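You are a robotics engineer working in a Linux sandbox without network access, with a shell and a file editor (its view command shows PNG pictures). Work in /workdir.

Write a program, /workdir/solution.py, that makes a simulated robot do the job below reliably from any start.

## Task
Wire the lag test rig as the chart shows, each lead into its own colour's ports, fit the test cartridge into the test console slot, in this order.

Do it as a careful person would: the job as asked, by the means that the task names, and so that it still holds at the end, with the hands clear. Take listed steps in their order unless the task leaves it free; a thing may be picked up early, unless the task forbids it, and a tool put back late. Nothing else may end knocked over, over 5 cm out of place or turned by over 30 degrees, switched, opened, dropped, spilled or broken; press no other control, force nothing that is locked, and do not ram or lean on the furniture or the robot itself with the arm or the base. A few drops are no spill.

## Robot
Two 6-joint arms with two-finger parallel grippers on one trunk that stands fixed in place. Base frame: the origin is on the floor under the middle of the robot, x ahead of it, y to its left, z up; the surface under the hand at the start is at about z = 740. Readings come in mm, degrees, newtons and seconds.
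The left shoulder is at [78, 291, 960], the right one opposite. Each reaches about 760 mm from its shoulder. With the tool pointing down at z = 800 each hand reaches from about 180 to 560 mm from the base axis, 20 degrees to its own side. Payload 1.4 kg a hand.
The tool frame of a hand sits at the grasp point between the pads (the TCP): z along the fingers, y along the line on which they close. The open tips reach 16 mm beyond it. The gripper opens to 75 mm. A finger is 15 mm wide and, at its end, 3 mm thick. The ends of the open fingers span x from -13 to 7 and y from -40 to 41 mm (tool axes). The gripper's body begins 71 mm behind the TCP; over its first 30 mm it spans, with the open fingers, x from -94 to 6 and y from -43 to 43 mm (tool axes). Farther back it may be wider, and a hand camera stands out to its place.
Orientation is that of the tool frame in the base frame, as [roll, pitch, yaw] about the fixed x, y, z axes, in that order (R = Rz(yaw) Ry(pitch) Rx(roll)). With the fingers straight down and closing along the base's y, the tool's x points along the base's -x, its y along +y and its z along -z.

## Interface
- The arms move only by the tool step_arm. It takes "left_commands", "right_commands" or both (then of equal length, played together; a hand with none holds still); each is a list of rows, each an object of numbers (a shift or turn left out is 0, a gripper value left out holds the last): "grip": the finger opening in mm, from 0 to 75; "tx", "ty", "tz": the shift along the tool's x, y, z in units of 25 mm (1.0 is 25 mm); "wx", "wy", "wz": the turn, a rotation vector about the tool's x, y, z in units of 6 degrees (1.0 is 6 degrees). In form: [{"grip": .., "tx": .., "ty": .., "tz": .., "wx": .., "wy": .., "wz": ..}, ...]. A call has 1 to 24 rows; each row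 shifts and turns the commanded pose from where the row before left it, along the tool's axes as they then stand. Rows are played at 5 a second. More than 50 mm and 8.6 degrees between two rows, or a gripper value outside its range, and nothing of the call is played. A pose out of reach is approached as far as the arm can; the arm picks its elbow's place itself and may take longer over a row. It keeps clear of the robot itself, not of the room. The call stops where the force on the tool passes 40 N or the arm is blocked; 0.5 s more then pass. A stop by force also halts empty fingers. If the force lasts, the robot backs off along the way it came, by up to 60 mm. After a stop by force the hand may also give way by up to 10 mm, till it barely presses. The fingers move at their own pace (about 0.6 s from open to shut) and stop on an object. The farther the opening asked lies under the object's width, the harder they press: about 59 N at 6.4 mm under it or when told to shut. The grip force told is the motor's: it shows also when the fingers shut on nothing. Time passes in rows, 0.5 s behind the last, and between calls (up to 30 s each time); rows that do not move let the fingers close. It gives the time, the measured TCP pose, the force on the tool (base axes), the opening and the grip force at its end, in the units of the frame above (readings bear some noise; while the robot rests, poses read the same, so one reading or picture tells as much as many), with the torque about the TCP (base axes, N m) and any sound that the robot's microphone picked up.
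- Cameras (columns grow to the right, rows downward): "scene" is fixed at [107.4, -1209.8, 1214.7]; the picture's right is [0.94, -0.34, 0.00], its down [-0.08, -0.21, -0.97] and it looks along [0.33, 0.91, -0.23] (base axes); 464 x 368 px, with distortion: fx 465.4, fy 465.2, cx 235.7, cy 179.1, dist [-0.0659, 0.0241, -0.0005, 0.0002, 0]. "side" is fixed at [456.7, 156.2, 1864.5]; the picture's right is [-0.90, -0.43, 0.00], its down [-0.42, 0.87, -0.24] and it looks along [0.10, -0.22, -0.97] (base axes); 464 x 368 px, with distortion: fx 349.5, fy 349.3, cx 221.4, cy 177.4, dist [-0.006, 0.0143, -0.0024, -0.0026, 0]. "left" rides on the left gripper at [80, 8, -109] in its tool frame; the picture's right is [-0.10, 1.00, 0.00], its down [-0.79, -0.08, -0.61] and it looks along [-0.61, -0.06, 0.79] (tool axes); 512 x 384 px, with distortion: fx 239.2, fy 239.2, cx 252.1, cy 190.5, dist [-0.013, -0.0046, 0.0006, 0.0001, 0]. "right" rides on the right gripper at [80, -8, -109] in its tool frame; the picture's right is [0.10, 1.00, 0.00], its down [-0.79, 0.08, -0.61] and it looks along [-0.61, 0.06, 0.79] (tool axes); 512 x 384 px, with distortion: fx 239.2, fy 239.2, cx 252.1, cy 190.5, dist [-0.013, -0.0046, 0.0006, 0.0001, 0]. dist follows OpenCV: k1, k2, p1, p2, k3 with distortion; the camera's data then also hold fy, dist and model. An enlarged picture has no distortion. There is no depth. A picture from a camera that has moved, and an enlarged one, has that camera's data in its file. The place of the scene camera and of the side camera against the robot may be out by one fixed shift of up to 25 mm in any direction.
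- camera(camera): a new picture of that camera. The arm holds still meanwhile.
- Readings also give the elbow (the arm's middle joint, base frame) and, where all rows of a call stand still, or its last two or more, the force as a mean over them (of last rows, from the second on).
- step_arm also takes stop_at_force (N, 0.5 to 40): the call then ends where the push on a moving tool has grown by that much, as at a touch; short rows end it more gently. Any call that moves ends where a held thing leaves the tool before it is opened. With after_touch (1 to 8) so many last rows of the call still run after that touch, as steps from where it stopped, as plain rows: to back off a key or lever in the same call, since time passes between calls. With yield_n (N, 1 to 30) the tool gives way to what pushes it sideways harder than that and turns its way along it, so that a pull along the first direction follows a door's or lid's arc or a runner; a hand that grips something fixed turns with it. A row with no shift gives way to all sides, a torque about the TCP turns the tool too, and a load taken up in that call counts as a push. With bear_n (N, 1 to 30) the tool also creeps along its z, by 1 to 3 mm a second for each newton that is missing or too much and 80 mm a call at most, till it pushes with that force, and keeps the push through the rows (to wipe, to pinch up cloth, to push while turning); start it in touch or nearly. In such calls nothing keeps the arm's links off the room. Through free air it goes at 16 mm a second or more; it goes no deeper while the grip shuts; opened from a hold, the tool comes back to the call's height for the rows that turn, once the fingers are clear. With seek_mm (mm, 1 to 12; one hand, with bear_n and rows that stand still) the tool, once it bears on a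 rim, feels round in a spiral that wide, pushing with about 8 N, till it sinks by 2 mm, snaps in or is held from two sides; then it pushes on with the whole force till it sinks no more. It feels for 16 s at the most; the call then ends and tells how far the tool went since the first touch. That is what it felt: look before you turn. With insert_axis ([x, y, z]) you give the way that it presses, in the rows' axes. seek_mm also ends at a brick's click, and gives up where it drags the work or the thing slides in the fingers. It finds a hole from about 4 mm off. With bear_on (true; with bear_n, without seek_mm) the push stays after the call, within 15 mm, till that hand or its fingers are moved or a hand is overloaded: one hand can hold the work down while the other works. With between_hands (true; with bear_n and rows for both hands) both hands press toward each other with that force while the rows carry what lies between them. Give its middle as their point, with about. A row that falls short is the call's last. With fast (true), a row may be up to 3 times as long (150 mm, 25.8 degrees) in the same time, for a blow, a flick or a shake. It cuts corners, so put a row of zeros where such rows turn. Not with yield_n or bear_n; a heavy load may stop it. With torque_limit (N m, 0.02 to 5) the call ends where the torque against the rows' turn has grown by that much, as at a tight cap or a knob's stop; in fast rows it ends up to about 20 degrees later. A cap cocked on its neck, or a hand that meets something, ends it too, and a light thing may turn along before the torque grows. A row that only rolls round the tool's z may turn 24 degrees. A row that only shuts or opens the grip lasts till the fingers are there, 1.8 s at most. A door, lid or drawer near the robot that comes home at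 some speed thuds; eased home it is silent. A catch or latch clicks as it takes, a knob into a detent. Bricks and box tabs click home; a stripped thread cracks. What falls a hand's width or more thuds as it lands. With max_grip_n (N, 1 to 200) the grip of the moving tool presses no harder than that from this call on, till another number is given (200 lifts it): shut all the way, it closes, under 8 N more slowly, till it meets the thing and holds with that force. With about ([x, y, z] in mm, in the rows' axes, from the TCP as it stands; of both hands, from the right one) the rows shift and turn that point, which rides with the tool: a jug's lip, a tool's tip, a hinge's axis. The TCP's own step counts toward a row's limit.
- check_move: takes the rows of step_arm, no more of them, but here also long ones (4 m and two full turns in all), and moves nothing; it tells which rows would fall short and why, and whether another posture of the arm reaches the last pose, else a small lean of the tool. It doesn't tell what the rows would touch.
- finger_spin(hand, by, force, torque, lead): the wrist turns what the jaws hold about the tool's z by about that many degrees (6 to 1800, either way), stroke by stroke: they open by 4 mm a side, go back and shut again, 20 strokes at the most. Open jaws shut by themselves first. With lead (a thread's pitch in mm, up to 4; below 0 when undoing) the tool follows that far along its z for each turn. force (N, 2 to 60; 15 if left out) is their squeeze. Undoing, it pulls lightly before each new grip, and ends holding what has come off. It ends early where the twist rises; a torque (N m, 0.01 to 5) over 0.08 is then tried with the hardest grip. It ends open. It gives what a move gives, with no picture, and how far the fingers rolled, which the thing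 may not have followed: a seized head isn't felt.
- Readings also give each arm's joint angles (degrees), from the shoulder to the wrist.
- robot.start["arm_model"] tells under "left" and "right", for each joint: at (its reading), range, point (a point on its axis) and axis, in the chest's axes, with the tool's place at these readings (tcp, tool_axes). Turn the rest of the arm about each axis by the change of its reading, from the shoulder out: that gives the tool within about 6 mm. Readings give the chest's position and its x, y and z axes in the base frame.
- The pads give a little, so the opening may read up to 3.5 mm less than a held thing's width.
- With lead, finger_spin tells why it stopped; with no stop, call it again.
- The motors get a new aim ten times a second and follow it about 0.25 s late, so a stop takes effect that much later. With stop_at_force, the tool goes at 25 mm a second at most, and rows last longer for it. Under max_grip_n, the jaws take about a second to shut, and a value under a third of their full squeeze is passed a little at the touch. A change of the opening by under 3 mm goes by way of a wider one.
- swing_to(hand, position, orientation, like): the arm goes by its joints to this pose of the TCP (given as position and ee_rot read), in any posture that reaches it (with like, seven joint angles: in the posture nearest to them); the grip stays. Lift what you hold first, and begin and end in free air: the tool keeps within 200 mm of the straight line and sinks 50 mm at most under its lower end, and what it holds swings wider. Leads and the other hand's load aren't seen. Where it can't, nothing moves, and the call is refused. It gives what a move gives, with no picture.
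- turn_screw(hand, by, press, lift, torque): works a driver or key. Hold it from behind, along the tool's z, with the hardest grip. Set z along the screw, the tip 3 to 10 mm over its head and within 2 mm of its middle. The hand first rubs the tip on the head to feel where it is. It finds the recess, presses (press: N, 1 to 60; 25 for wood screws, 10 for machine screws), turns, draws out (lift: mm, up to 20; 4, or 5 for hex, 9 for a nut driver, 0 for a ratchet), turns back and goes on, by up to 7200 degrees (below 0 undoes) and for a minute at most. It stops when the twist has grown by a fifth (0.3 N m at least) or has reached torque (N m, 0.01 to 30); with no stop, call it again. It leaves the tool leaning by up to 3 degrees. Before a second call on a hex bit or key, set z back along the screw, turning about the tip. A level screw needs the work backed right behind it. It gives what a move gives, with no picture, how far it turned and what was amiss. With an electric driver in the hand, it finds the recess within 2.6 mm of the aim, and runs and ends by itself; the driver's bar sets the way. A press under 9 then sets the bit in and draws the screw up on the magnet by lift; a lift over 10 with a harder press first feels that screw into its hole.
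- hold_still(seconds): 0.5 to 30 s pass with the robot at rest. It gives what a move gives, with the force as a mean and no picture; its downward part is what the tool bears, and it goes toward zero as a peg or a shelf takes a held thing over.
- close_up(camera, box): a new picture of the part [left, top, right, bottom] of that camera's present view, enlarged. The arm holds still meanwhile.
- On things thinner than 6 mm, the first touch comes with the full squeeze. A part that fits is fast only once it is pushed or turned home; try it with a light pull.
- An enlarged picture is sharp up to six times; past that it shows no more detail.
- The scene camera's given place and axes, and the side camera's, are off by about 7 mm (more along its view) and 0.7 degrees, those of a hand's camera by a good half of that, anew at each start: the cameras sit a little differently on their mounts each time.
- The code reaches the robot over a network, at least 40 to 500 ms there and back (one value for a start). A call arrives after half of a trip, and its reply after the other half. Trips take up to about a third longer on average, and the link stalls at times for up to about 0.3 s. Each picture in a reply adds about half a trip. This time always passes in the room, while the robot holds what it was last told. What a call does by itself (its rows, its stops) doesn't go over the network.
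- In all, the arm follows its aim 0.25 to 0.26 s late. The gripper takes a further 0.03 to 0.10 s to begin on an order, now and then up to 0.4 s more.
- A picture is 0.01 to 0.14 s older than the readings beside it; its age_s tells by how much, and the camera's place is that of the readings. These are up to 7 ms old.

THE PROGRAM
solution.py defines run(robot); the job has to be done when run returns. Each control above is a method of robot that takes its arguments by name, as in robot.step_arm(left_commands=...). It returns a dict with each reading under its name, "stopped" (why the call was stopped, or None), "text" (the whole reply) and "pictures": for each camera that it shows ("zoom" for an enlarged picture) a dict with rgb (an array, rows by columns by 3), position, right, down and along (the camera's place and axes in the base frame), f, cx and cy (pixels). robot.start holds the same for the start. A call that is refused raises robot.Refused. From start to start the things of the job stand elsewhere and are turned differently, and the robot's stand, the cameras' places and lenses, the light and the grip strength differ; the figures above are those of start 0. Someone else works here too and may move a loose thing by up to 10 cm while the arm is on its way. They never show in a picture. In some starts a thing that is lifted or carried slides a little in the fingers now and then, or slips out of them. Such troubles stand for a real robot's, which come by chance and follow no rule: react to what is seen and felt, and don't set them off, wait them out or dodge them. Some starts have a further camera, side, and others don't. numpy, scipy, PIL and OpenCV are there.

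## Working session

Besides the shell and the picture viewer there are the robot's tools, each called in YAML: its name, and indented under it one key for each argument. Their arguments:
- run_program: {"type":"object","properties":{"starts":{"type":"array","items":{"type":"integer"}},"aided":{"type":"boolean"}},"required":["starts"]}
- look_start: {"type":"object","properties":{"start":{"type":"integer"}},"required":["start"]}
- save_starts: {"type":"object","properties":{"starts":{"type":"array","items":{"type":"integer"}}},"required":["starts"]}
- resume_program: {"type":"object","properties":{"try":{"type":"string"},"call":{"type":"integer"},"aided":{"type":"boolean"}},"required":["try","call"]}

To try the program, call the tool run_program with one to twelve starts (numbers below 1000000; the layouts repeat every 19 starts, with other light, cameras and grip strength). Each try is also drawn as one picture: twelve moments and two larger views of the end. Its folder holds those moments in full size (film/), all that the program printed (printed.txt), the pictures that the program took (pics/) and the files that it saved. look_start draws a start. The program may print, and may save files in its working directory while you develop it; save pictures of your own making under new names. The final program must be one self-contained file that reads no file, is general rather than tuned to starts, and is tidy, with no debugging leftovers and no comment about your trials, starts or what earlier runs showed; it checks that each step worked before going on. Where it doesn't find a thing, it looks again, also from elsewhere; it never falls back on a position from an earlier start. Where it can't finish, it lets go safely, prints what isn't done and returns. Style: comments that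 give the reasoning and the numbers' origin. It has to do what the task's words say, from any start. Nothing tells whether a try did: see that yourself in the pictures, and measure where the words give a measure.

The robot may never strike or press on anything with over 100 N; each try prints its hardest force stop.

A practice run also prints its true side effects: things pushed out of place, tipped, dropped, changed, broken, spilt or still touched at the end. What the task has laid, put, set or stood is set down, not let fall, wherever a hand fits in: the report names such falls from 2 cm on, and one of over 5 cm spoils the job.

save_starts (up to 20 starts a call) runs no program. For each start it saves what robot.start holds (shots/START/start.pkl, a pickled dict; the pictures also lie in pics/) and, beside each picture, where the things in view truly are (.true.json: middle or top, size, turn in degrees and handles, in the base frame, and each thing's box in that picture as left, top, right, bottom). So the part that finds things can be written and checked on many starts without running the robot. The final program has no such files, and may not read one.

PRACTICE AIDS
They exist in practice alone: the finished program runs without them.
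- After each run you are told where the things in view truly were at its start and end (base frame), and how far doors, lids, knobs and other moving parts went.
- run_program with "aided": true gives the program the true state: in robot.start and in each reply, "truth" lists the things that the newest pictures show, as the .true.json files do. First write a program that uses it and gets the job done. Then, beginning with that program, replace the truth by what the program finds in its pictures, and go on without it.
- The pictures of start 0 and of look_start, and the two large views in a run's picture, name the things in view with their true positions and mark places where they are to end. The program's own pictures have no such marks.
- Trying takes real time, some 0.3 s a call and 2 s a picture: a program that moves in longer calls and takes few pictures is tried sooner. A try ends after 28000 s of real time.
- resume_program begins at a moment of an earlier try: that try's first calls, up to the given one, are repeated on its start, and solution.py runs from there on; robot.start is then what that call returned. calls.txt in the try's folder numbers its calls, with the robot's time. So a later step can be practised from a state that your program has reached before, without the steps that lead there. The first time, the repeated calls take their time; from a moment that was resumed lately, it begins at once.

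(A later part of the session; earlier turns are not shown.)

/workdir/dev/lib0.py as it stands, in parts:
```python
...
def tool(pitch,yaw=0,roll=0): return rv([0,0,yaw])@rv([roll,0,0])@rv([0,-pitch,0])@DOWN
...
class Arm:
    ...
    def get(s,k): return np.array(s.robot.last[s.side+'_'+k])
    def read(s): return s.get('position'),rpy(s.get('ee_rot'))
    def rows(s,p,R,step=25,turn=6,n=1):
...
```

View /workdir/tmp/a.png

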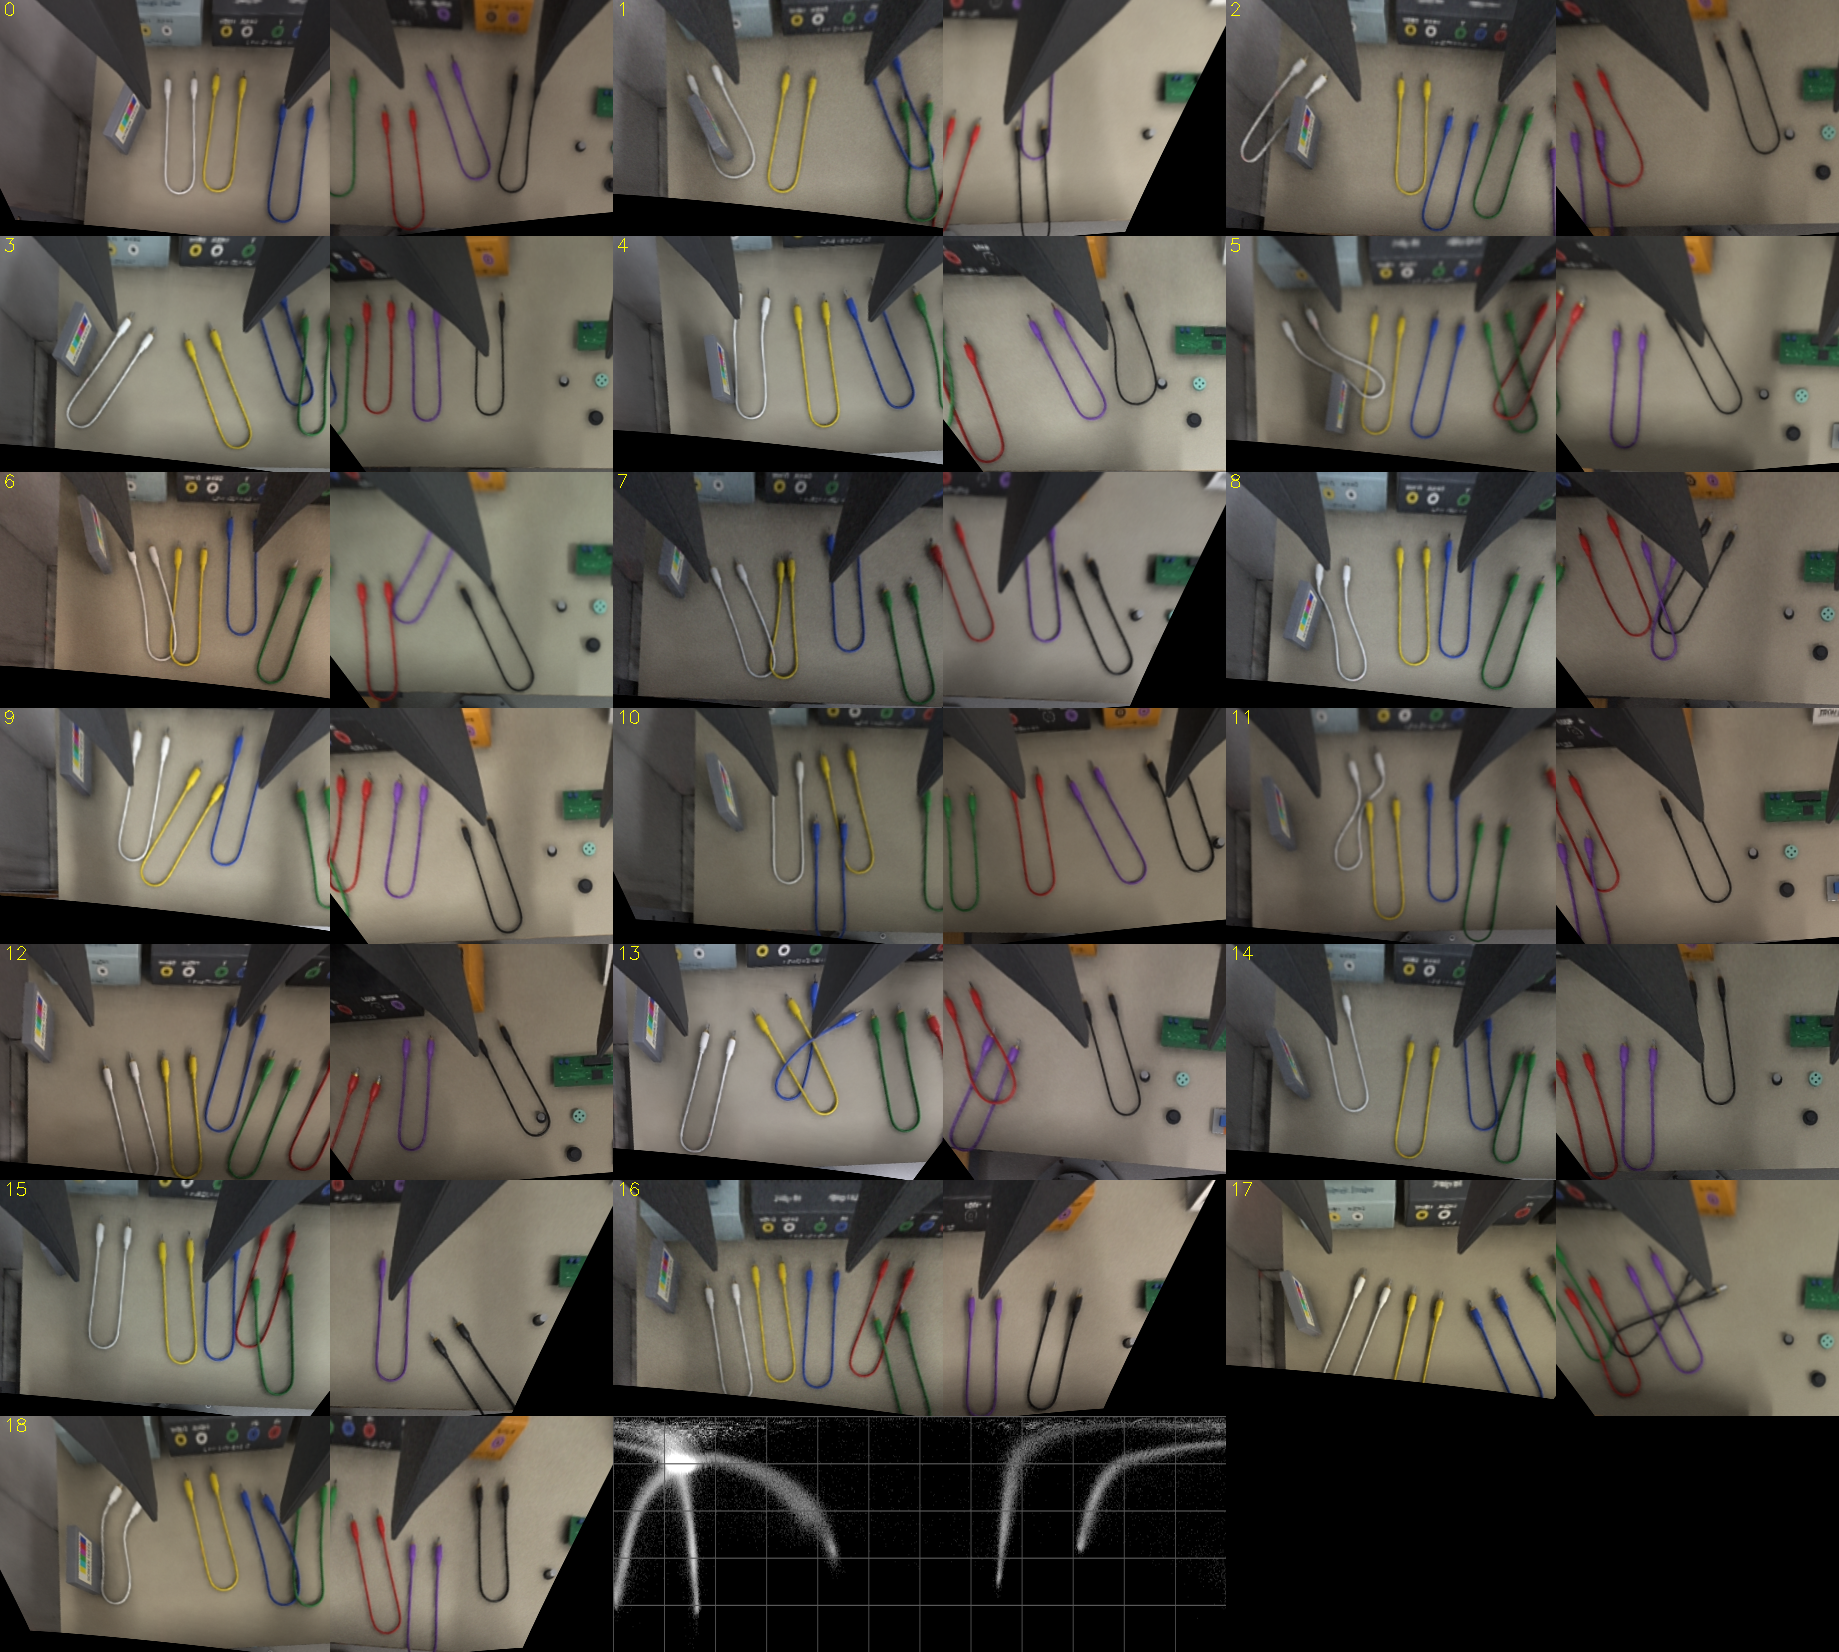

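```bash
cd /workdir
mkdir -p src; cat > src/a_head.py <<'E'
"""Wire the lag test rig (seven leads, fourteen plugs), then fit the test cartridge.

The arms' readings are some degrees off, so the program first calibrates both arms on the rig's
own port rings and goes on refining that with every picture of them. Each plug is measured where
it lies, again in the fingers, and is then steered to its hole in enlarged pictures that show pin
and ring together. Lengths are mm, angles degrees, forces N. Sizes of things were measured in
enlarged pictures; where things stand is always found anew.
"""
import itertools

import cv2
import numpy as np
from scipy import ndimage
from scipy.spatial import cKDTree

X, Y, Z = np.eye(3)

# ---------------------------------------------------------------------------- the things' sizes
# The rig's frame: origin on the bench under the first port, x into the fronts, y to the left.
# The ports in the chart's order, with each one's distance to the right of the first.
PORTS = [("yellow", 0), ("white", 36),
         ("yellow", 135), ("white", 169), ("green", 219), ("blue", 253), ("red", 287),
         ("green", 357), ("blue", 391), ("red", 425), ("black", 487), ("purple", 523),
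         ("black", 600), ("purple", 636)]
PORT_HEIGHT = 28.0
# Radii at which a port changes colour: hole, metal rim, casing, coloured ring, grey border.
RING_EDGES = np.array([2.3, 2.9, 4.5, 8.3, 9.1])
# Hues with the bench balanced to BENCH_RGB; white and black are told by brightness.
HUES = {"red": 2, "yellow": 49, "green": 128, "blue": 226, "purple": 274}
BENCH_RGB = np.array([0.54, 0.50, 0.43], np.float32)


class Failed(Exception):
    """A step did not work; the message says what was seen or felt."""


# ------------------------------------------------------------------------------------- geometry
def rot(vector):
    """Rotation matrix of a rotation vector in degrees."""
    return cv2.Rodrigues(np.radians(np.asarray(vector, float)))[0]


def rotvec(matrix):
    """Rotation vector in degrees; cv2 rounds tiny turns to zero, so those are read off directly."""
    sine = (matrix - matrix.T)[[2, 0, 1], [1, 2, 0]] / 2
    small = norm(sine) < 1e-3 and np.trace(matrix) > 0
    return np.degrees(sine if small else cv2.Rodrigues(matrix)[0].ravel())


def norm(v):
    return np.linalg.norm(v, axis=-1)


def unit(v):
    return v / np.maximum(norm(v), 1e-9)[..., None]


def wrap(angle):
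    return (angle + 180) % 360 - 180


def heading(v):
    return np.degrees(np.arctan2(v[1], v[0]))


def level(yaw):
    """The level unit vector with that heading."""
    return np.array([np.cos(np.radians(yaw)), np.sin(np.radians(yaw)), 0.0])


def orthonormal(matrix):
    u, _, v = np.linalg.svd(matrix)
    return u @ v


def hand_axes(pitch, yaw=0.0, roll=0.0):
    """Tool axes with the fingers raised by pitch from straight down toward the heading yaw."""
    return rot(yaw * Z) @ rot(roll * X) @ rot(-pitch * Y) @ np.diag([-1.0, 1.0, -1.0])


def grid(origin, axis_a, values_a, axis_b, values_b):
    """Points of a plane: rows run along axis_a, columns along axis_b."""
    return origin + values_a[:, None, None] * axis_a + values_b[None, :, None] * axis_b


def box_corners(low, high):
    return np.array(list(itertools.product(*zip(low, high))), float)


E
cat > src/b_arm.py <<'E'
# --------------------------------------------------------------------------------------- an arm
JOINTS = [0, 1, 3, 4, 5, 6]                     # the third of the seven listed joints is a dummy
# Identified from the gap between commanded and read angles, in free air and pressing on the bench.
STIFFNESS = np.radians([80, 80, 80, 10, 10, 10])            # N m per degree
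FRICTION = np.array([0.35, 1.3, 1.0, 0.65, 0.6, 0.6])       # degrees of lag before a joint moves
DAMPING = np.array([0, 0, 0, 0.15, 0.15, 0.15])             # s by which the wrist trails the rest
# Identified by comparing the readings with camera poses from pictures: behind the motor each
# joint has some play (degrees) and gives elastically (degrees per N m).
PLAY = np.array([0.14, 0, 0, 0, 0.2, 0.05])
GIVE = np.array([0.06, 0.035, 0.02, 0.2, 0.2, 0.5])
ROW_TIME = 0.2
# The finger's outline in the tool's x and z with its thickness there, as two convex pieces.
FINGER = [[(6, 16, 3), (-4, 16, 3), (6, -8, 8.5), (-23, -8, 8.5)],
          [(6, -8, 8.5), (-23, -8, 8.5), (6, -52, 25), (-66, -45, 24), (-94, -52, 25),
           (6, -71, 25), (-94, -71, 25)]]


def finger_pieces(gap):
    """Corner points (tool frame) of the convex pieces of both fingers at that opening."""
    return [np.array([(x, side * (gap / 2 + outer * thick), z)
                      for x, z, thick in piece for outer in (0, 1)])
            for side in (-1, 1) for piece in FINGER]


class Arm:
    """Kinematics and joint-space control of one arm. Poses are true ones unless called read."""

    def __init__(self, robot, side):
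        self.robot, self.side = robot, side
        model = robot.start["arm_model"][side]
        chest = np.round(robot.start["chest position"])
        self.zero = np.array(model["at"])[JOINTS]
        self.points = np.array(model["point"])[JOINTS] + chest
        self.axes = unit(np.array(model["axis"])[JOINTS])
        self.tcp = np.array(model["tcp"]) + chest
        self.tool = orthonormal(np.array(model["tool_axes"]).T)
        self.low, self.high = (np.array(model["range"])[JOINTS] + [3, -3]).T
        self.low[2] = 18.0                      # the elbow is straight at 14 and is stopped at 16
        first = robot.start["pictures"][side]
        self.mount = self.tool.T @ (first["position"] - self.tcp)
        self.mount_axes = self.tool.T @ camera_axes(first)
        # Calibrated errors: joint zeros (6), camera shift (3), camera turn (3), extra play (6).
        self.errors = np.zeros(18)
        self.lag = np.array([-FRICTION, FRICTION])          # when last moving down, and up
        self.command = (self.tcp.copy(), self.tool.copy())
        self.q_command = self.zero.copy()
        self.take(robot.start)

    def forward(self, q):
        """TCP, tool axes, and each joint's axis and a point on it, at the joint angles q."""
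        turn, shift, axes, points = np.eye(3), np.zeros(3), [], []
        for axis, point, angle in zip(self.axes, self.points, q - self.zero):
            axes.append(turn @ axis)
            points.append(turn @ point + shift)
            step = rot(axis * angle)
            shift, turn = shift + turn @ (point - step @ point), turn @ step
        return turn @ self.tcp + shift, turn @ self.tool, np.array(axes), np.array(points)

    def jacobian(self, q, point=np.zeros(3)):
        """Shift of a tool point (mm) and turn of the tool (degrees) per degree of each joint."""
        p, r, axes, points = self.forward(q)
        return np.vstack([np.radians(np.cross(axes, p + r @ point - points)).T, axes.T])

    def inverse(self, p, r, q):
        """Joint angles near q for that pose, or None if it is out of reach."""
        for _ in range(40):
            now, axes = self.forward(q)[:2]
            miss = np.r_[p - now, rotvec(r @ axes.T)]
            if abs(miss).max() < 0.01:
                return q
            j = self.jacobian(q)
            step = np.linalg.solve(j.T @ j + 1e-4 * np.eye(6), j.T @ miss)
            q = np.clip(q + step / max(1, abs(step).max() / 20), self.low - 3, self.high + 3)
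        return None

    def weight_torque(self, q):
        """What the motors need to carry the arm; rough link masses (kg) are good enough."""
        p, r, axes, at = self.forward(q)
        masses = [(1.5, (at[1] + at[2]) / 2), (1.0, (at[2] + at[3]) / 2), (0.45, at[4]),
                  (0.4, at[5]), (0.7, p + r @ [-40, 0, -80])]
        torque = np.zeros(6)
        for n, (mass, centre) in enumerate(masses, 2):
            torque[:n] += (np.cross(centre - at[:n], mass * 9.81e-3 * Z) * axes[:n]).sum(1)
        return torque

    def misreading(self, torque):
        """True minus read joint angles under those motor torques."""
        return self.errors[:6] - (PLAY + self.errors[12:]) * np.tanh(torque / 0.2) - GIVE * torque

    def motor_torque(self, q):
        return self.weight_torque(q) + STIFFNESS * (self.q_command - q)

    def pose(self):
        return self.forward(self.q + self.misreading(self.motor_torque(self.q)))[:2]

    def angles_for(self, p, r, near=None):
        """The readings at which the hand truly has that pose, or None if out of reach."""
        q = self.inverse(p, r, self.q if near is None else near)
        if q is None:
            return None
        q = q - self.misreading(self.weight_torque(q))
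        return q if np.all((q > self.low) & (q < self.high)) else None

    def take(self, reply):
        self.reply = reply
        self.q = np.array(reply[self.side + "_joint angles"])[JOINTS]
        self.gap = reply[self.side + "_finger_gap"]
        self.force = np.array(reply[self.side + "_wrist_force"])

    def play(self, commands, grip=None, rest=2):
        """Command these joint angles, one a row, then let the slow wrist come to rest."""
        rows, (p, r) = [], self.command
        for q in commands:
            goal, axes = self.forward(np.clip(q, self.low - 1, self.high + 1))[:2]
            shift, turn = goal - p, rotvec(r.T @ axes)
            parts = int(max(norm(shift) / 48, norm(turn) / 8.3)) + 1    # a row's limits
            for _ in range(parts):
                values = np.r_[r.T @ shift / 25, turn / 6] / parts
                rows.append(dict(zip(("tx", "ty", "tz", "wx", "wy", "wz"), map(float, values))))
                r = r @ rot(turn / parts)
            p, self.q_command = goal, np.clip(q, self.low - 1, self.high + 1)
        rows += [{"tx": 0.0} for _ in range(rest)]
        if grip is not None:
            rows[0]["grip"] = float(grip)
        self.command = (p, r)
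        for first in range(0, len(rows), 24):
            self.take(self.robot.step_arm(**{self.side + "_commands": rows[first:first + 24]}))
            if self.reply["stopped"] or "out of reach" in self.reply["text"]:
                # The robot then goes on from about where the tool has got to.
                self.q_command, self.command = self.q, self.forward(self.q)[:2]
                log("STOP", self.reply["text"][:1200])  # DEV
                raise Failed(f"{self.side} arm: {self.reply['stopped'] or 'out of reach'}")

    def grip(self, opening):
        self.play([], grip=opening, rest=2)

    def load(self, force, point, q=None):
        """How far the command must lead each joint for a tool point to press with that force."""
        lever = np.degrees(self.jacobian(self.q if q is None else q, point)[:3]) / 1000
        return lever.T @ force / STIFFNESS

    def follow(self, path, grip=None, rest=2):
        """Move the joints along path, leading each by its friction in the way that it goes."""
        commands, before = [], self.q
        lead = np.clip(self.q_command - self.q, *self.lag)
        for q in path:
            step = q - before
            wanted = np.where(step > 0, self.lag[1], self.lag[0])
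            lead = np.where(abs(step) > 0.02, wanted, 0.8 * lead)
            commands.append(q + lead + DAMPING * step / ROW_TIME)
            before = q
        start = self.q
        self.play(commands + [path[-1] + lead], grip, rest - 1)
        # A joint that has just slid to rest in free air shows its present friction.
        slid = ((self.q - start) * np.sign(step) > 0.15) & (abs(step) > 0.02)
        seen = np.clip((self.q_command - self.q) * np.sign(step), 0.3 * FRICTION, 1.5 * FRICTION)
        for joint in np.flatnonzero(slid):
            way = int(step[joint] > 0)
            self.lag[way, joint] += 0.5 * (seen[joint] * np.sign(step[joint]) - self.lag[way, joint])

    def move(self, *poses, grip=None, step=30.0, rest=2):
        """Go through the poses (position, axes) in straight lines, by step mm a row."""
        (p, r), q, path = self.pose(), self.q, []
        for goal, axes in poses:
            turn = rotvec(axes @ r.T)
            parts = int(max(norm(goal - p) / step, norm(turn) / 6)) + 1
            for share in np.arange(1, parts + 1) / parts:
                found = self.angles_for(p + share * (goal - p), rot(share * turn) @ r, q)
                if found is not None:
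                    q = found
                    path.append(q)
                elif share == 1:
                    raise Failed(f"the {self.side} hand cannot reach {np.round(goal)}")
            p, r = goal, axes
        self.follow(path, grip, rest)

    def nudge(self, shift, turn=np.zeros(3), point=np.zeros(3)):
        """A small correction of a tool point. Heavy joints stick and jump, so they are spared."""
        j = self.jacobian(self.q, point)
        weights = np.array([1, 1, 1, 0.5, 0.5, 0.5])
        spare = np.diag([0.3, 0.6, 0.3, 0.05, 0.05, 0.1]) * min(1, 3 / max(norm(shift), 1e-6))
        step = np.linalg.lstsq(np.vstack([weights[:, None] * j, spare]),
                               np.r_[weights * np.r_[shift, turn], np.zeros(6)], rcond=None)[0]
        self.follow([self.q + step])

    def settle(self, target, axes, point=np.zeros(3), tolerance=1.0, tries=4):
        """Nudge till the readings put the tool point on target."""
        for _ in range(tries):
            p, r = self.pose()
            shift, turn = target - p - r @ point, rotvec(axes @ r.T)
            log("  settle", shift, turn)  # DEV
            if norm(shift) < tolerance and norm(turn) < 1.5:
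                break
            self.nudge(shift, turn, point)


E
cat > src/c_picture.py <<'E'
# ------------------------------------------------------------------------------------- pictures
def camera_axes(data):
    return orthonormal(np.array([data["right"], data["down"], data["along"]], float).T)


class Picture:
    """A hand camera's picture, with the arm's state when it was taken."""

    def __init__(self, data, arm):
        self.arm, self.gap = arm, arm.gap
        self.rgb = np.asarray(data["rgb"], np.float32)
        self.size = np.array(self.rgb.shape[1::-1])
        self.focal = np.array([data["f"], data.get("fy", data["f"])])
        self.centre = np.array([data["cx"], data["cy"]])
        self.dist = data.get("dist", np.zeros(5))
        # The camera's place is told more finely than the joint angles, so these are taken from it.
        axes = camera_axes(data) @ arm.mount_axes.T
        q = arm.inverse(data["position"] - axes @ arm.mount, axes, arm.q)
        self.q = arm.q = arm.q if q is None else q
        self.torque = arm.motor_torque(self.q)
        self.wobble = np.zeros(6)               # joint errors of this picture alone
        self.place()

    def place(self):
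        """Work out where hand and camera truly were, from the present calibration."""
        arm = self.arm
        self.true_q = self.q + arm.misreading(self.torque) + self.wobble
        self.tcp, self.tool = arm.forward(self.true_q)[:2]
        self.eye = self.tcp + self.tool @ (arm.mount + arm.errors[6:9])
        self.axes = self.tool @ rot(arm.errors[9:12]) @ arm.mount_axes

    def from_tool(self, points):
        return self.tcp + np.asarray(points, float) @ self.tool.T

    def to_tool(self, points):
        return (points - self.tcp) @ self.tool

    def project(self, points):
        local = (points - self.eye) @ self.axes
        x, y = np.moveaxis(local[..., :2] / np.maximum(local[..., 2:], 1.0), -1, 0)
        k1, k2, p1, p2, _ = self.dist
        r2 = np.minimum(x * x + y * y, 2.5)     # past the picture's corner the lens model folds back
        near = r2 < 2.5
        radial = 1 + k1 * r2 + k2 * r2 * r2
        u = x * radial + near * (2 * p1 * x * y + p2 * (r2 + 2 * x * x))
        v = y * radial + near * (2 * p2 * x * y + p1 * (r2 + 2 * y * y))
        return np.stack([u, v], -1) * self.focal + self.centre

    def scale(self, point):
        """Pixels per mm at that point."""
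        return self.focal[0] / max((point - self.eye) @ self.axes[:, 2], 1.0)

    def sample(self, pixels, image=None):
        """Values at a two-dimensional array of pixel places; zero outside the picture."""
        pixels = np.clip(pixels, -9, 9999).astype(np.float32)
        return cv2.remap(self.rgb if image is None else image, pixels, None, cv2.INTER_LINEAR)

    def cover(self, pieces, margin):
        """Mask of what convex pieces (corner points) hide, grown by margin pixels."""
        mask = np.zeros(self.rgb.shape[:2], np.uint8)
        for corners in pieces:
            hull = cv2.convexHull(np.clip(self.project(corners), -9999, 9999).round().astype(np.int32))
            cv2.fillConvexPoly(mask, hull, 1)
            cv2.polylines(mask, [hull], True, 1, 2 * int(margin) + 1)
        return mask

    def clear(self, margin=1.0, also=()):
        """1 where the room is seen, 0 on the own gripper (grown by margin mm) and on `also`."""
        body = box_corners((-94, -48, -95), (6, 48, -62))
        pieces = [self.from_tool(piece) for piece in finger_pieces(self.gap) + [body]]
        mask = 1 - self.cover(pieces + list(also), margin * self.scale(self.tcp))
        mask[[0, -1]] = mask[:, [0, -1]] = 0
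        return mask.astype(np.float32)


def hue_strength(rgb, colour):
    """Saturation where a white-balanced pixel has that lead's hue, falling to 0 at 30 degrees off."""
    hue, saturation, value = np.moveaxis(cv2.cvtColor(rgb.astype(np.float32), cv2.COLOR_RGB2HSV), -1, 0)
    match = np.clip(2 - abs(wrap(hue - HUES[colour])) / (8 if colour == "yellow" else 15), 0, 1)
    return match * saturation * np.clip(value / 0.15, 0, 1)


def peaks(score, floor, spacing):
    """Index tuples of the local maxima above floor, best first."""
    found = np.argwhere((score > floor) & (score == ndimage.maximum_filter(score, spacing)))
    return sorted(map(tuple, found), key=lambda index: -score[index])


E
cat > src/d_rig.py <<'E'
# ---------------------------------------------------------------- the rig, and calibration on it
class Rig:
    """Where the rig stands and how both arms misread: one least-squares fit to all sightings."""

    # Spread of the unknowns before any picture. The rig: x, y, bench height, heading. An arm: as
    # Arm.errors, from the robot's description (2 to 6 degrees in all; camera 4 mm, 0.4 degrees).
    RIG_SPREAD = [100, 300, 1.5, 10]
    ARM_SPREAD = [1.5, 0.7, 0.7, 1.5, 1.5, 1.5] + [4] * 3 + [0.5] * 3 + [0.05, 0, 0, 0, 0.05, 0.05]
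    WOBBLE = np.array([0.04, 0.03, 0.03, 0.05, 0.07, 0.07])     # what the arm's model leaves over

    def __init__(self, arms):
        self.arms = arms
        self.guess = np.array([560.0, 0, 740, 0])   # at the edge of reach, on the bench, facing us
        self.pose = self.guess.copy()
        self.sightings = []
        self.bench_rgb = {}

    @property
    def axes(self):
        return rot(self.pose[3] * Z)

    @property
    def bench(self):
        return self.pose[2]

    def world(self, points):
        return self.pose[:3] + np.asarray(points, float) @ self.axes.T

    def local(self, points):
        return (points - self.pose[:3]) @ self.axes

    def port(self, index):
        return self.world([0, -PORTS[index][1], PORT_HEIGHT])

    def balanced(self, picture):
        """The picture with its camera's colour cast and brightness taken out."""
        return picture.rgb / self.bench_rgb[picture.arm] * BENCH_RGB

    def learn_bench_colour(self, picture):
        points = grid(picture.eye * [1, 1, 0] + self.bench * Z, X, np.arange(0, 250, 3.0),
                      Y, np.arange(-120, 120, 3.0))
        pixels = picture.project(points)
        seen = (picture.sample(pixels, picture.clear(6)) > 0.99) & (self.local(points)[..., 0] < -50)
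        self.bench_rgb[picture.arm] = np.median(picture.sample(pixels)[seen], 0)

    def linearise(self, picture, points, pixels, on_tool):
        """Pixel misses of one sighting, and their slopes by the unknowns and by the wobble."""
        arm = picture.arm
        picture.wobble = np.zeros(6)
        picture.place()
        at = picture.from_tool(points) if on_tool else self.world(points)
        seen = picture.project(at)
        by_point = np.stack([picture.project(at + 0.01 * axis) - seen for axis in (X, Y, Z)], -1) * 100

        def turning(axes, centres):
            return np.radians(np.cross(axes, at[:, None] - centres)).transpose(0, 2, 1)

        slopes = np.zeros((len(at), 2, 4 + 18 * len(self.arms)))
        by_joint = np.zeros((len(at), 2, 6))
        if not on_tool:
            by_joint = -by_point @ turning(*arm.forward(picture.true_q)[2:])
            slopes[..., :4] = np.dstack([by_point, by_point @ turning(Z[None], self.pose[:3])])
        first = 4 + 18 * self.arms.index(arm)
        slopes[..., first:first + 18] = np.dstack(
            [by_joint, -by_point @ picture.tool, -by_point @ turning(picture.tool.T, picture.eye),
             by_joint * np.tanh(picture.torque / 0.2)])
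        return (pixels - seen).ravel(), slopes.reshape(2 * len(at), -1), by_joint.reshape(-1, 6)

    def add(self, picture, points, pixels, noise, on_tool=False):
        """Take in points (rig frame, or tool frame) seen at pixels, and fit everything anew."""
        self.sightings.append((picture, np.array(points, float), np.array(pixels), noise, on_tool,
                               np.ones(2 * len(points))))
        spread = np.array(self.RIG_SPREAD + self.ARM_SPREAD * len(self.arms)) + 1e-4
        for round_ in range(8):
            now = np.concatenate([self.pose - self.guess] + [arm.errors for arm in self.arms])
            normal, pull, parts = np.diag(spread ** -2), -now / spread ** 2, []
            for shot, where, seen, sigma, fixed, trust in self.sightings:
                miss, slopes, by_joint = self.linearise(shot, where, seen, fixed)
                weight = np.linalg.inv(np.diag(sigma ** 2 / trust)
                                       + by_joint * self.WOBBLE ** 2 @ by_joint.T)
                normal += slopes.T @ weight @ slopes
                pull += slopes.T @ weight @ miss
                parts.append((miss, slopes, by_joint, weight))
            step = np.linalg.solve(normal, pull)
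            self.pose = self.pose + step[:4]
            for arm, change in zip(self.arms, step[4:].reshape(-1, 18)):
                arm.errors = arm.errors + change
            change = 0
            for (shot, _, _, sigma, _, trust), (miss, slopes, by_joint, weight) in zip(self.sightings, parts):
                miss = miss - slopes @ step
                shot.wobble = self.WOBBLE ** 2 * (by_joint.T @ weight @ miss)
                shot.place()
                if round_:                      # a ring that was mistaken loses its say
                    new = 1 / (1 + ((miss - by_joint @ shot.wobble) / (3 * sigma)) ** 2)
                    change, trust[:] = max(change, abs(new - trust).max()), new
                shot.left_over = miss - by_joint @ shot.wobble  # DEV
            if round_ and abs(step).max() < 0.05 and change < 0.1:
                break
        self.cov = np.linalg.inv(normal)  # DEV

    def match_rings(self, picture):
        """Pixels of coloured rings by port index, found without knowing where the rig stands.

        The picture is redrawn on the plane of the fronts. However wrong the pose, the row of
        rings then maps to the ports' spacing by a projective map of a line, fixed by any three.
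        """
        _, across, up = self.axes.T
        foot = self.world([0, self.local(picture.eye)[1], 0])
        points = grid(foot, up, np.arange(-50.0, 110), -across, np.arange(-420.0, 420))
        pixels = picture.project(points)
        front = picture.sample(pixels, self.balanced(picture) * picture.clear(4)[..., None])
        radius = np.hypot(*np.mgrid[-15:16, -15:16])
        ring, around = (radius > 4.5) & (radius < 8.3), (radius > 11) & (radius < 15) | (radius < 2)
        kernel = (ring / ring.sum() - 2 * around / around.sum()).astype(np.float32)
        spots = []
        for colour in HUES:
            score = cv2.filter2D(hue_strength(front, colour), -1, kernel)
            spots += [(colour, spot) for spot in peaks(score, 0.2, 21)[:4]]
        pairs = [(index, spot) for colour, spot in spots
                 for index, port in enumerate(PORTS) if port[0] == colour]
        if len(pairs) < 8:
            return {}
        along = np.array([PORTS[index][1] for index, _ in pairs], float)
        row, column = np.array([spot for _, spot in pairs], float).T
        best, best_score = [], 0
        for three in map(list, itertools.combinations(np.argsort(along), 3)):
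            ratio = np.diff(column[three]) / np.maximum(np.diff(along[three]), 1e-6)
            if ratio.min() < 0.6 or ratio.max() > 1.6:
                continue
            s, u = along[three], column[three]
            a, b, c = np.linalg.solve(np.c_[s, np.ones(3), -s * u], u)
            line = np.polyfit(u, row[three], 1)
            miss = np.hypot((a * along + b) / (c * along + 1) - column, np.polyval(line, column) - row)
            score = np.maximum(1 - (miss / 4) ** 2, 0).sum()
            if score > best_score and abs(line[0]) < 0.25 and abs(c) < 1e-3:
                best, best_score = np.flatnonzero(miss < 4), score
        return {pairs[k][0]: pixels[pairs[k][1]] for k in best} if len(best) >= 5 else {}

    def fit_ring(self, picture, index, clear, reach):
        """The exact pixel of a port's middle, looked for within reach mm; None if it isn't seen.

        The middle is the point about which six rings of one colour each explain the patch best.
        """
        _, across, up = self.axes.T
        centre = self.port(index)
        scale = picture.scale(centre)
        pitch, blur = max(0.2, 0.5 / scale), max(0.12, 0.75 / scale)
        steps = np.arange(-10.5 - reach, 10.5 + reach, pitch)
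        pixels = picture.project(grid(centre, across, steps, up, steps))
        seen = picture.sample(pixels, clear) > 0.99
        colours = picture.sample(pixels)[seen]
        places = np.stack(np.meshgrid(steps, steps, indexing="ij"), -1)[seen]
        enough = 0.3 * np.pi * (10.5 / pitch) ** 2

        def explain(middle, softness, stride=1, trust=None):
            offset = places[::stride] - middle
            radius = norm(offset)
            inside = radius < 10.5
            if inside.sum() * stride < enough:
                return None
            offset, radius, values = offset[inside], radius[inside], colours[::stride][inside]
            edge = np.tanh((radius[:, None] - RING_EDGES) / (1.25 * softness))
            basis = np.c_[edge, np.ones(len(edge))]
            weighted = basis.T * (1 if trust is None else trust[inside])
            levels = np.linalg.solve(weighted @ basis + np.diag([0.3] * 5 + [0]), weighted @ values)
            rest = values - basis @ levels
            slope = (1 - edge ** 2) / (1.25 * softness) @ levels[:5]
            return rest.var(0).sum() / (values.var(0).sum() + 1), inside, rest, slope, unit(offset)

        shifts = np.arange(-reach, reach + 0.1, 0.75)
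        tried = [(explain(np.array(m), max(blur, 0.4), 3), m) for m in itertools.product(shifts, shifts)]
        tried = [(fit[0], m) for fit, m in tried if fit is not None]
        if not tried:
            return None
        middle, trust = np.array(min(tried)[1]), np.ones(len(places))
        for softness in [max(blur, 0.4)] * 3 + [blur] * 5:
            fit = explain(middle, softness, trust=trust)
            if fit is None:
                return None
            unexplained, inside, rest, slope, outward = fit
            trust[inside] = 1 / (1 + (norm(rest) / (4 * np.median(norm(rest)))) ** 2)
            normal = outward.T * (trust[inside] * (slope ** 2).sum(1)) @ outward + np.eye(2)
            middle = middle - np.linalg.solve(normal, outward.T @ (trust[inside] * (slope * rest).sum(1)))
        log("  ring", index, middle, round(unexplained, 2), lvl=2)  # DEV
        if unexplained > 0.35 or abs(middle).max() > reach + 0.75:
            return None
        return picture.project(centre + middle[0] * across + middle[1] * up)

    def sight(self, picture, hidden=(), search=False):
        """Improve the calibration with the rings in a picture; returns the ports that were seen."""
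        if search:
            rough = self.match_rings(picture)
            if not rough:
                return []
            self.add(picture, [self.local(self.port(i)) for i in rough], list(rough.values()), 1.5)
            self.sightings.pop()
        clear = picture.clear(5 if search else 1, hidden)
        found = {}
        for index in range(len(PORTS)):
            sight_line = self.port(index) - picture.eye
            pixel = picture.project(self.port(index))
            facing = unit(sight_line) @ self.axes[:, 0]
            if facing > 0.45 and norm(sight_line) < 480 and np.all(abs(pixel / picture.size - 0.5) < 0.5):
                found[index] = self.fit_ring(picture, index, clear, 3.0)
        found = {index: pixel for index, pixel in found.items() if pixel is not None}
        if found:
            noise = 0.25 + 0.06 * picture.scale(self.port(min(found)))
            self.add(picture, [self.local(self.port(i)) for i in found], list(found.values()), noise)
        return list(found)


E
cat > build.py <<'E'
import glob,sys,re
final='--final' in sys.argv
extra=[a for a in sys.argv[1:] if a.endswith('.py')]
src=''.join(open(f).read() for f in sorted(glob.glob('/workdir/src/*.py')))
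if final:
    src=''.join(l for l in src.splitlines(True) if not l.rstrip().endswith('# DEV')).rstrip()+'\n'
else:
    src+='\n'+open('/workdir/dev/hooks.py').read()
    for f in extra: src+='\n'+open(f).read()
    open('/workdir/dev/sol.py','w').write(src)
open('/workdir/solution.py','w').write(src)
E
cat > dev/hooks.py <<'E'
import pickle as _pickle, time as _time, traceback as _tb
np.set_printoptions(precision=2,suppress=True,linewidth=220)
cv2.setNumThreads(1)
LOG={'f':None,'lvl':1,'n':0,'dbg':None}
def log(*a,lvl=1):
    a=[round(float(x),2) if isinstance(x,(float,np.floating)) else x for x in a]
    if LOG['f']: print(f"[{LOG['n']}]",*a,file=LOG['f'],flush=True)
    elif lvl<=LOG['lvl']: print(f"[{LOG['n']}]",*a)
def dbg(name,*a):
    if LOG['dbg']: LOG['dbg'](name,*a)
class _Rec:
    def __init__(s,robot):
        s.r=robot; s.start=robot.start; s.Refused=robot.Refused; s.f=open('log.pkl','wb'); s.last=robot.start
        _pickle.dump(('start',{},robot.start,None),s.f); LOG['f']=open('log.txt','w')
    def __getattr__(s,n):
        def f(**k):
            r=getattr(s.r,n)(**k); s.last=r; LOG['n']+=1
            _pickle.dump((n,k,r,None),s.f); s.f.flush()
            for key in r:
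                if 'sound' in key.lower() or 'heard' in key.lower(): log('SOUND',key,r[key])
            return r
        return f
if 'run' in globals():
    _run=run
    def run(robot):
        t=_time.time()
        try: _run(_Rec(robot))
        finally: log('END real',_time.time()-t,'cpu',_time.process_time())
E
python3 build.py; cat > tmp/t.py <<'E'
import sys; sys.path.insert(0,'dev')
from sol import *
from lib0 import load
import time,pickle
for run in ('004_start0','004_start8','004_start11'):
    L=load(f'runs/{run}/log.pkl')
    class Rb: start=L[0][2]
    arms={s:Arm(Rb,s) for s in('left','right')};rig=Rig(list(arms.values()));t0=time.time();cnt=[]
    for n,k,r,tag in L[1:]:
        if n!='camera': last=r;continue
        a=arms[k['camera']];a.take(last);a.q_command=a.inverse(*tag,a.q)
        p=Picture(r['pictures'][a.side],a)
        if a not in rig.bench_rgb: rig.learn_bench_colour(p)
        n=sum(s[0].arm is a for s in rig.sightings)
        cnt.append(len(rig.sight(p,search=n<5)))
    print(cnt,time.time()-t0);print(rig.pose);sd=np.sqrt(np.diag(rig.cov))
    for a in arms.values(): print(a.errors)
    print(sd[:16])
    print('wobble',np.std([s[0].wobble for s in rig.sightings],0),'rest',np.median(abs(np.concatenate([s[0].left_over for s in rig.sightings]))))
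    o=[]
    for i in range(14):
        A=[];b=[]
        for p,pts,px,*_ in rig.sightings:
            for P,u in zip(pts,px):
                if abs(P[1]+PORTS[i][1])<1:
                    at=rig.port(i);s0=p.project(at)
                    if norm(u-s0)<1.5: A.append(np.stack([p.project(at+ax)-s0 for ax in (X,Y,Z)],-1));b.append(u-s0)
        o.append(np.r_[np.linalg.lstsq(np.vstack(A),np.concatenate(b),rcond=None)[0],len(A)/10] if A else np.zeros(4))
    print(np.array(o).T)
    pickle.dump((rig.pose,{s:a.errors for s,a in arms.items()}),open(f'tmp/cal_{run}.pkl','wb'))
E
python3 tmp/t.py
```

```text
[7, 9, 7, 0, 0, 0, 5, 7, 0, 0, 1, 8, 1, 0, 0, 0, 0, 0, 0, 0, 0, 0, 6, 8, 7, 0, 1, 3, 5, 0, 0, 0, 0, 0, 0, 0, 0, 0, 0, 0, 0, 0, 0, 3] 9.19179916381836
[495.72 330.48 738.85   2.08]
[  0.39   0.77   2.96  -4.13   2.6    4.65  31.17  29.6  -48.36  -1.15   1.3   -1.59   0.74  -0.    -0.     0.    -0.33   0.2 ]
[  5.19  -0.17  -0.16   0.73  -0.27  -1.86  23.24  -4.9  -22.03   0.02   2.1   -0.12   0.47   0.     0.    -0.    -0.27   0.05]
[3.42 2.7  1.37 0.42 0.4  0.39 0.5  0.66 0.39 0.53 2.72 2.87 2.2  0.33 0.32 0.45]
wobble [0.08 0.04 0.04 0.05 0.22 0.13] rest 1.5291074302877719
[[ 0.    0.    0.    0.    0.    0.    0.    0.    0.15  0.    0.    0.   -0.35  0.  ]
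 [ 0.    0.    0.    0.    0.    0.    0.    0.   -0.39  0.    0.    0.   -1.11  0.  ]
 [ 0.    0.    0.    0.    0.    0.    0.    0.   -0.57  0.    0.    0.   -0.35  0.  ]
 [ 0.    0.    0.    0.    0.    0.    0.    0.    0.1   0.    0.    0.    0.1   0.  ]]
[8, 10, 9, 9, 0, 0, 3, 0, 0, 0, 0, 0, 0, 0, 0, 0, 0, 0, 0, 0, 0, 0, 0, 0, 0, 0, 0, 0, 0, 0, 0, 0, 0, 0, 0, 0, 0, 0, 0, 0, 0, 0, 0, 0] 6.205605983734131
[531.74 296.47 738.59 -11.97]
[ -0.21  -1.98   0.87   5.59  -3.5   -7.86   3.05 -17.62  -2.44   2.11  -1.07   1.47  -1.07   0.    -0.    -0.     0.39   0.1 ]
[0. 0. 0. 0. 0. 0. 0. 0. 0. 0. 0. 0. 0. 0. 0. 0. 0. 0.]
[ 4.05 12.47  1.44  1.74  1.48  0.45  0.57  0.68  0.29  0.91  1.72  2.14  3.02  0.33  0.27  0.48]
wobble [0.19 0.02 0.02 0.06 0.35 0.18] rest 0.31409184029348103
[[-2.12 -1.5  -3.42 -0.17 -0.09 -0.31 -1.87 -1.86 -2.08 -0.36  0.    0.    0.    0.  ]
 [-1.04 -0.51  1.22  0.5   0.67  1.12  2.45  3.48  4.69 -0.45  0.    0.    0.    0.  ]
 [ 2.32  1.79  3.91  1.06  0.32  0.97  2.76  2.88  3.38  0.58  0.    0.    0.    0.  ]
 [ 0.2   0.2   0.3   0.3   0.3   0.3   0.2   0.2   0.2   0.1   0.    0.    0.    0.  ]]
[10, 10, 10, 0, 0, 0, 3, 0, 3, 2, 0, 0, 0, 0, 0, 0, 0, 0, 0, 0, 0, 0, 0, 1, 0, 0, 0, 0, 0, 0, 0, 0, 0, 5, 7, 10, 10, 11, 12, 9, 10, 0, 4, 0] 8.302682638168335
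[480.71 445.17 721.01  11.93]
[-6.27 -1.97  0.79  8.02 -2.05  3.98  4.25 -7.73  7.86 -2.05  0.54 -0.2  -1.21  0.   -0.   -0.    0.29  0.06]
[  4.66  -1.78   1.29  -2.22  14.16   0.81  -2.41 -61.25  61.41  -8.23  -1.08   2.41  -6.61   0.    -0.     0.     2.61   1.09]
[3.7  2.79 1.31 0.38 0.37 0.44 0.52 0.63 0.31 0.56 1.87 1.86 2.92 0.31 0.32 0.47]
wobble [0.81 0.2  0.22 0.39 1.21 0.77] rest 0.833518762674007
[[0. 0. 0. 0. 0. 0. 0. 0. 0. 0. 0. 0. 0. 0.]
 [0. 0. 0. 0. 0. 0. 0. 0. 0. 0. 0. 0. 0. 0.]
 [0. 0. 0. 0. 0. 0. 0. 0. 0. 0. 0. 0. 0. 0.]
 [0. 0. 0. 0. 0. 0. 0. 0. 0. 0. 0. 0. 0. 0.]]
```

```bash
cd /workdir; sed -i 's/             by_joint \* np.tanh/             -by_joint * np.tanh/' src/d_rig.py; python3 build.py; cp tmp/t.py dev/test_cal.py; python3 tmp/t.py
```

```text
[7, 9, 7, 9, 0, 10, 7, 10, 11, 11, 10, 9, 8, 8, 11, 10, 12, 11, 9, 11, 12, 11, 6, 8, 8, 0, 9, 12, 7, 10, 10, 9, 12, 11, 11, 10, 10, 10, 11, 12, 10, 10, 9, 7] 9.97711992263794
[563.97 284.33 735.76  -0.28]
[ 1.13  0.15 -0.12 -1.59  2.42  2.79 -5.19 -2.12  1.94 -0.3  -0.34 -0.25 -0.01  0.   -0.   -0.   -0.04  0.01]
[ 0.19 -0.04  0.59 -1.52  1.29 -1.6   1.55 -2.09  0.1  -0.02 -0.14 -0.11 -0.02 -0.    0.   -0.   -0.05 -0.04]
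[0.77 0.89 0.79 0.1  0.08 0.11 0.13 0.12 0.09 0.46 0.45 1.02 0.76 0.08 0.08 0.46]
wobble [0.03 0.01 0.01 0.03 0.03 0.02] rest 0.04251154935462223
[[-0.03 -0.09  0.01 -0.02  0.03  0.04  0.03  0.04  0.02 -0.05 -0.13 -0.09 -0.01  0.03]
 [-0.07 -0.07  0.02  0.08 -0.01 -0.04  0.01  0.01  0.    0.01  0.03  0.01  0.06 -0.  ]
 [-0.03  0.04 -0.    0.02  0.01 -0.03 -0.04  0.03 -0.    0.01  0.03  0.13 -0.05 -0.06]
 [ 2.3   2.6   3.1   3.    3.6   3.8   3.6   3.6   3.7   3.5   2.1   2.3   1.6   1.7 ]]
[8, 10, 9, 9, 7, 10, 9, 12, 11, 11, 11, 10, 7, 9, 13, 12, 11, 9, 8, 9, 12, 9, 5, 5, 6, 0, 8, 10, 5, 8, 8, 6, 12, 9, 10, 7, 9, 10, 9, 9, 11, 10, 10, 7] 9.898763418197632
[568.51 322.43 737.05  -1.62]
[ 1.35 -0.38  0.29 -2.54 -0.99  1.08 -3.99 -0.81  5.79  0.07 -0.39 -0.1  -0.04 -0.    0.   -0.   -0.03 -0.01]
[-2.17  0.36  0.29  1.18 -1.27 -2.52 -3.28 -2.13  2.49  0.26 -0.35 -0.2   0.04  0.    0.    0.   -0.04 -0.03]
[0.75 0.87 0.79 0.1  0.08 0.11 0.13 0.12 0.09 0.46 0.46 1.02 0.72 0.08 0.08 0.46]
wobble [0.03 0.01 0.02 0.03 0.03 0.03] rest 0.0443722680115084
[[-0.02 -0.08  0.05  0.05  0.08  0.03 -0.03 -0.01 -0.01  0.   -0.05 -0.03  0.12  0.14]
 [ 0.03 -0.03  0.01  0.02  0.01  0.04 -0.01 -0.01 -0.01 -0.    0.02  0.06 -0.07 -0.18]
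 [-0.09 -0.01 -0.02 -0.03  0.01  0.02  0.02  0.03  0.03  0.   -0.02  0.04 -0.13 -0.14]
 [ 1.7   2.    2.9   3.    3.2   3.4   3.5   3.5   3.5   3.6   2.9   2.5   1.6   1.7 ]]
[10, 10, 10, 10, 9, 11, 10, 10, 13, 10, 11, 11, 10, 11, 11, 12, 9, 10, 6, 9, 12, 10, 0, 0, 0, 0, 8, 9, 0, 7, 8, 0, 10, 8, 9, 10, 11, 11, 12, 9, 10, 10, 10, 9] 9.380053043365479
[555.17 390.17 735.71   0.22]
[-0.02  0.01  0.19  0.26  0.37 -0.69  3.05  1.06 -2.17  0.24  0.51  0.05 -0.    0.    0.    0.   -0.02 -0.  ]
[-0.02  0.5   0.13 -0.68  0.01  1.75 -3.78  3.68 -1.59  0.2  -0.44  0.08  0.03  0.    0.   -0.   -0.03 -0.03]
[0.83 0.93 0.82 0.11 0.1  0.11 0.13 0.12 0.08 0.46 0.46 1.07 0.72 0.08 0.08 0.46]
wobble [0.02 0.01 0.01 0.02 0.02 0.02] rest 0.04042696472779975
[[ 0.07 -0.16 -0.01 -0.03  0.09 -0.04 -0.01  0.09 -0.02 -0.01 -0.13  0.02  0.02  0.08]
 [ 0.13 -0.1  -0.04 -0.02  0.04 -0.05  0.03  0.04 -0.04 -0.03 -0.   -0.   -0.02 -0.05]
 [-0.16  0.09  0.01  0.    0.03  0.04 -0.01 -0.01  0.01  0.02  0.02  0.04 -0.06 -0.08]
 [ 1.3   1.8   2.7   2.9   3.    3.3   3.2   3.5   3.2   2.9   2.6   2.9   2.3   1.9 ]]
```

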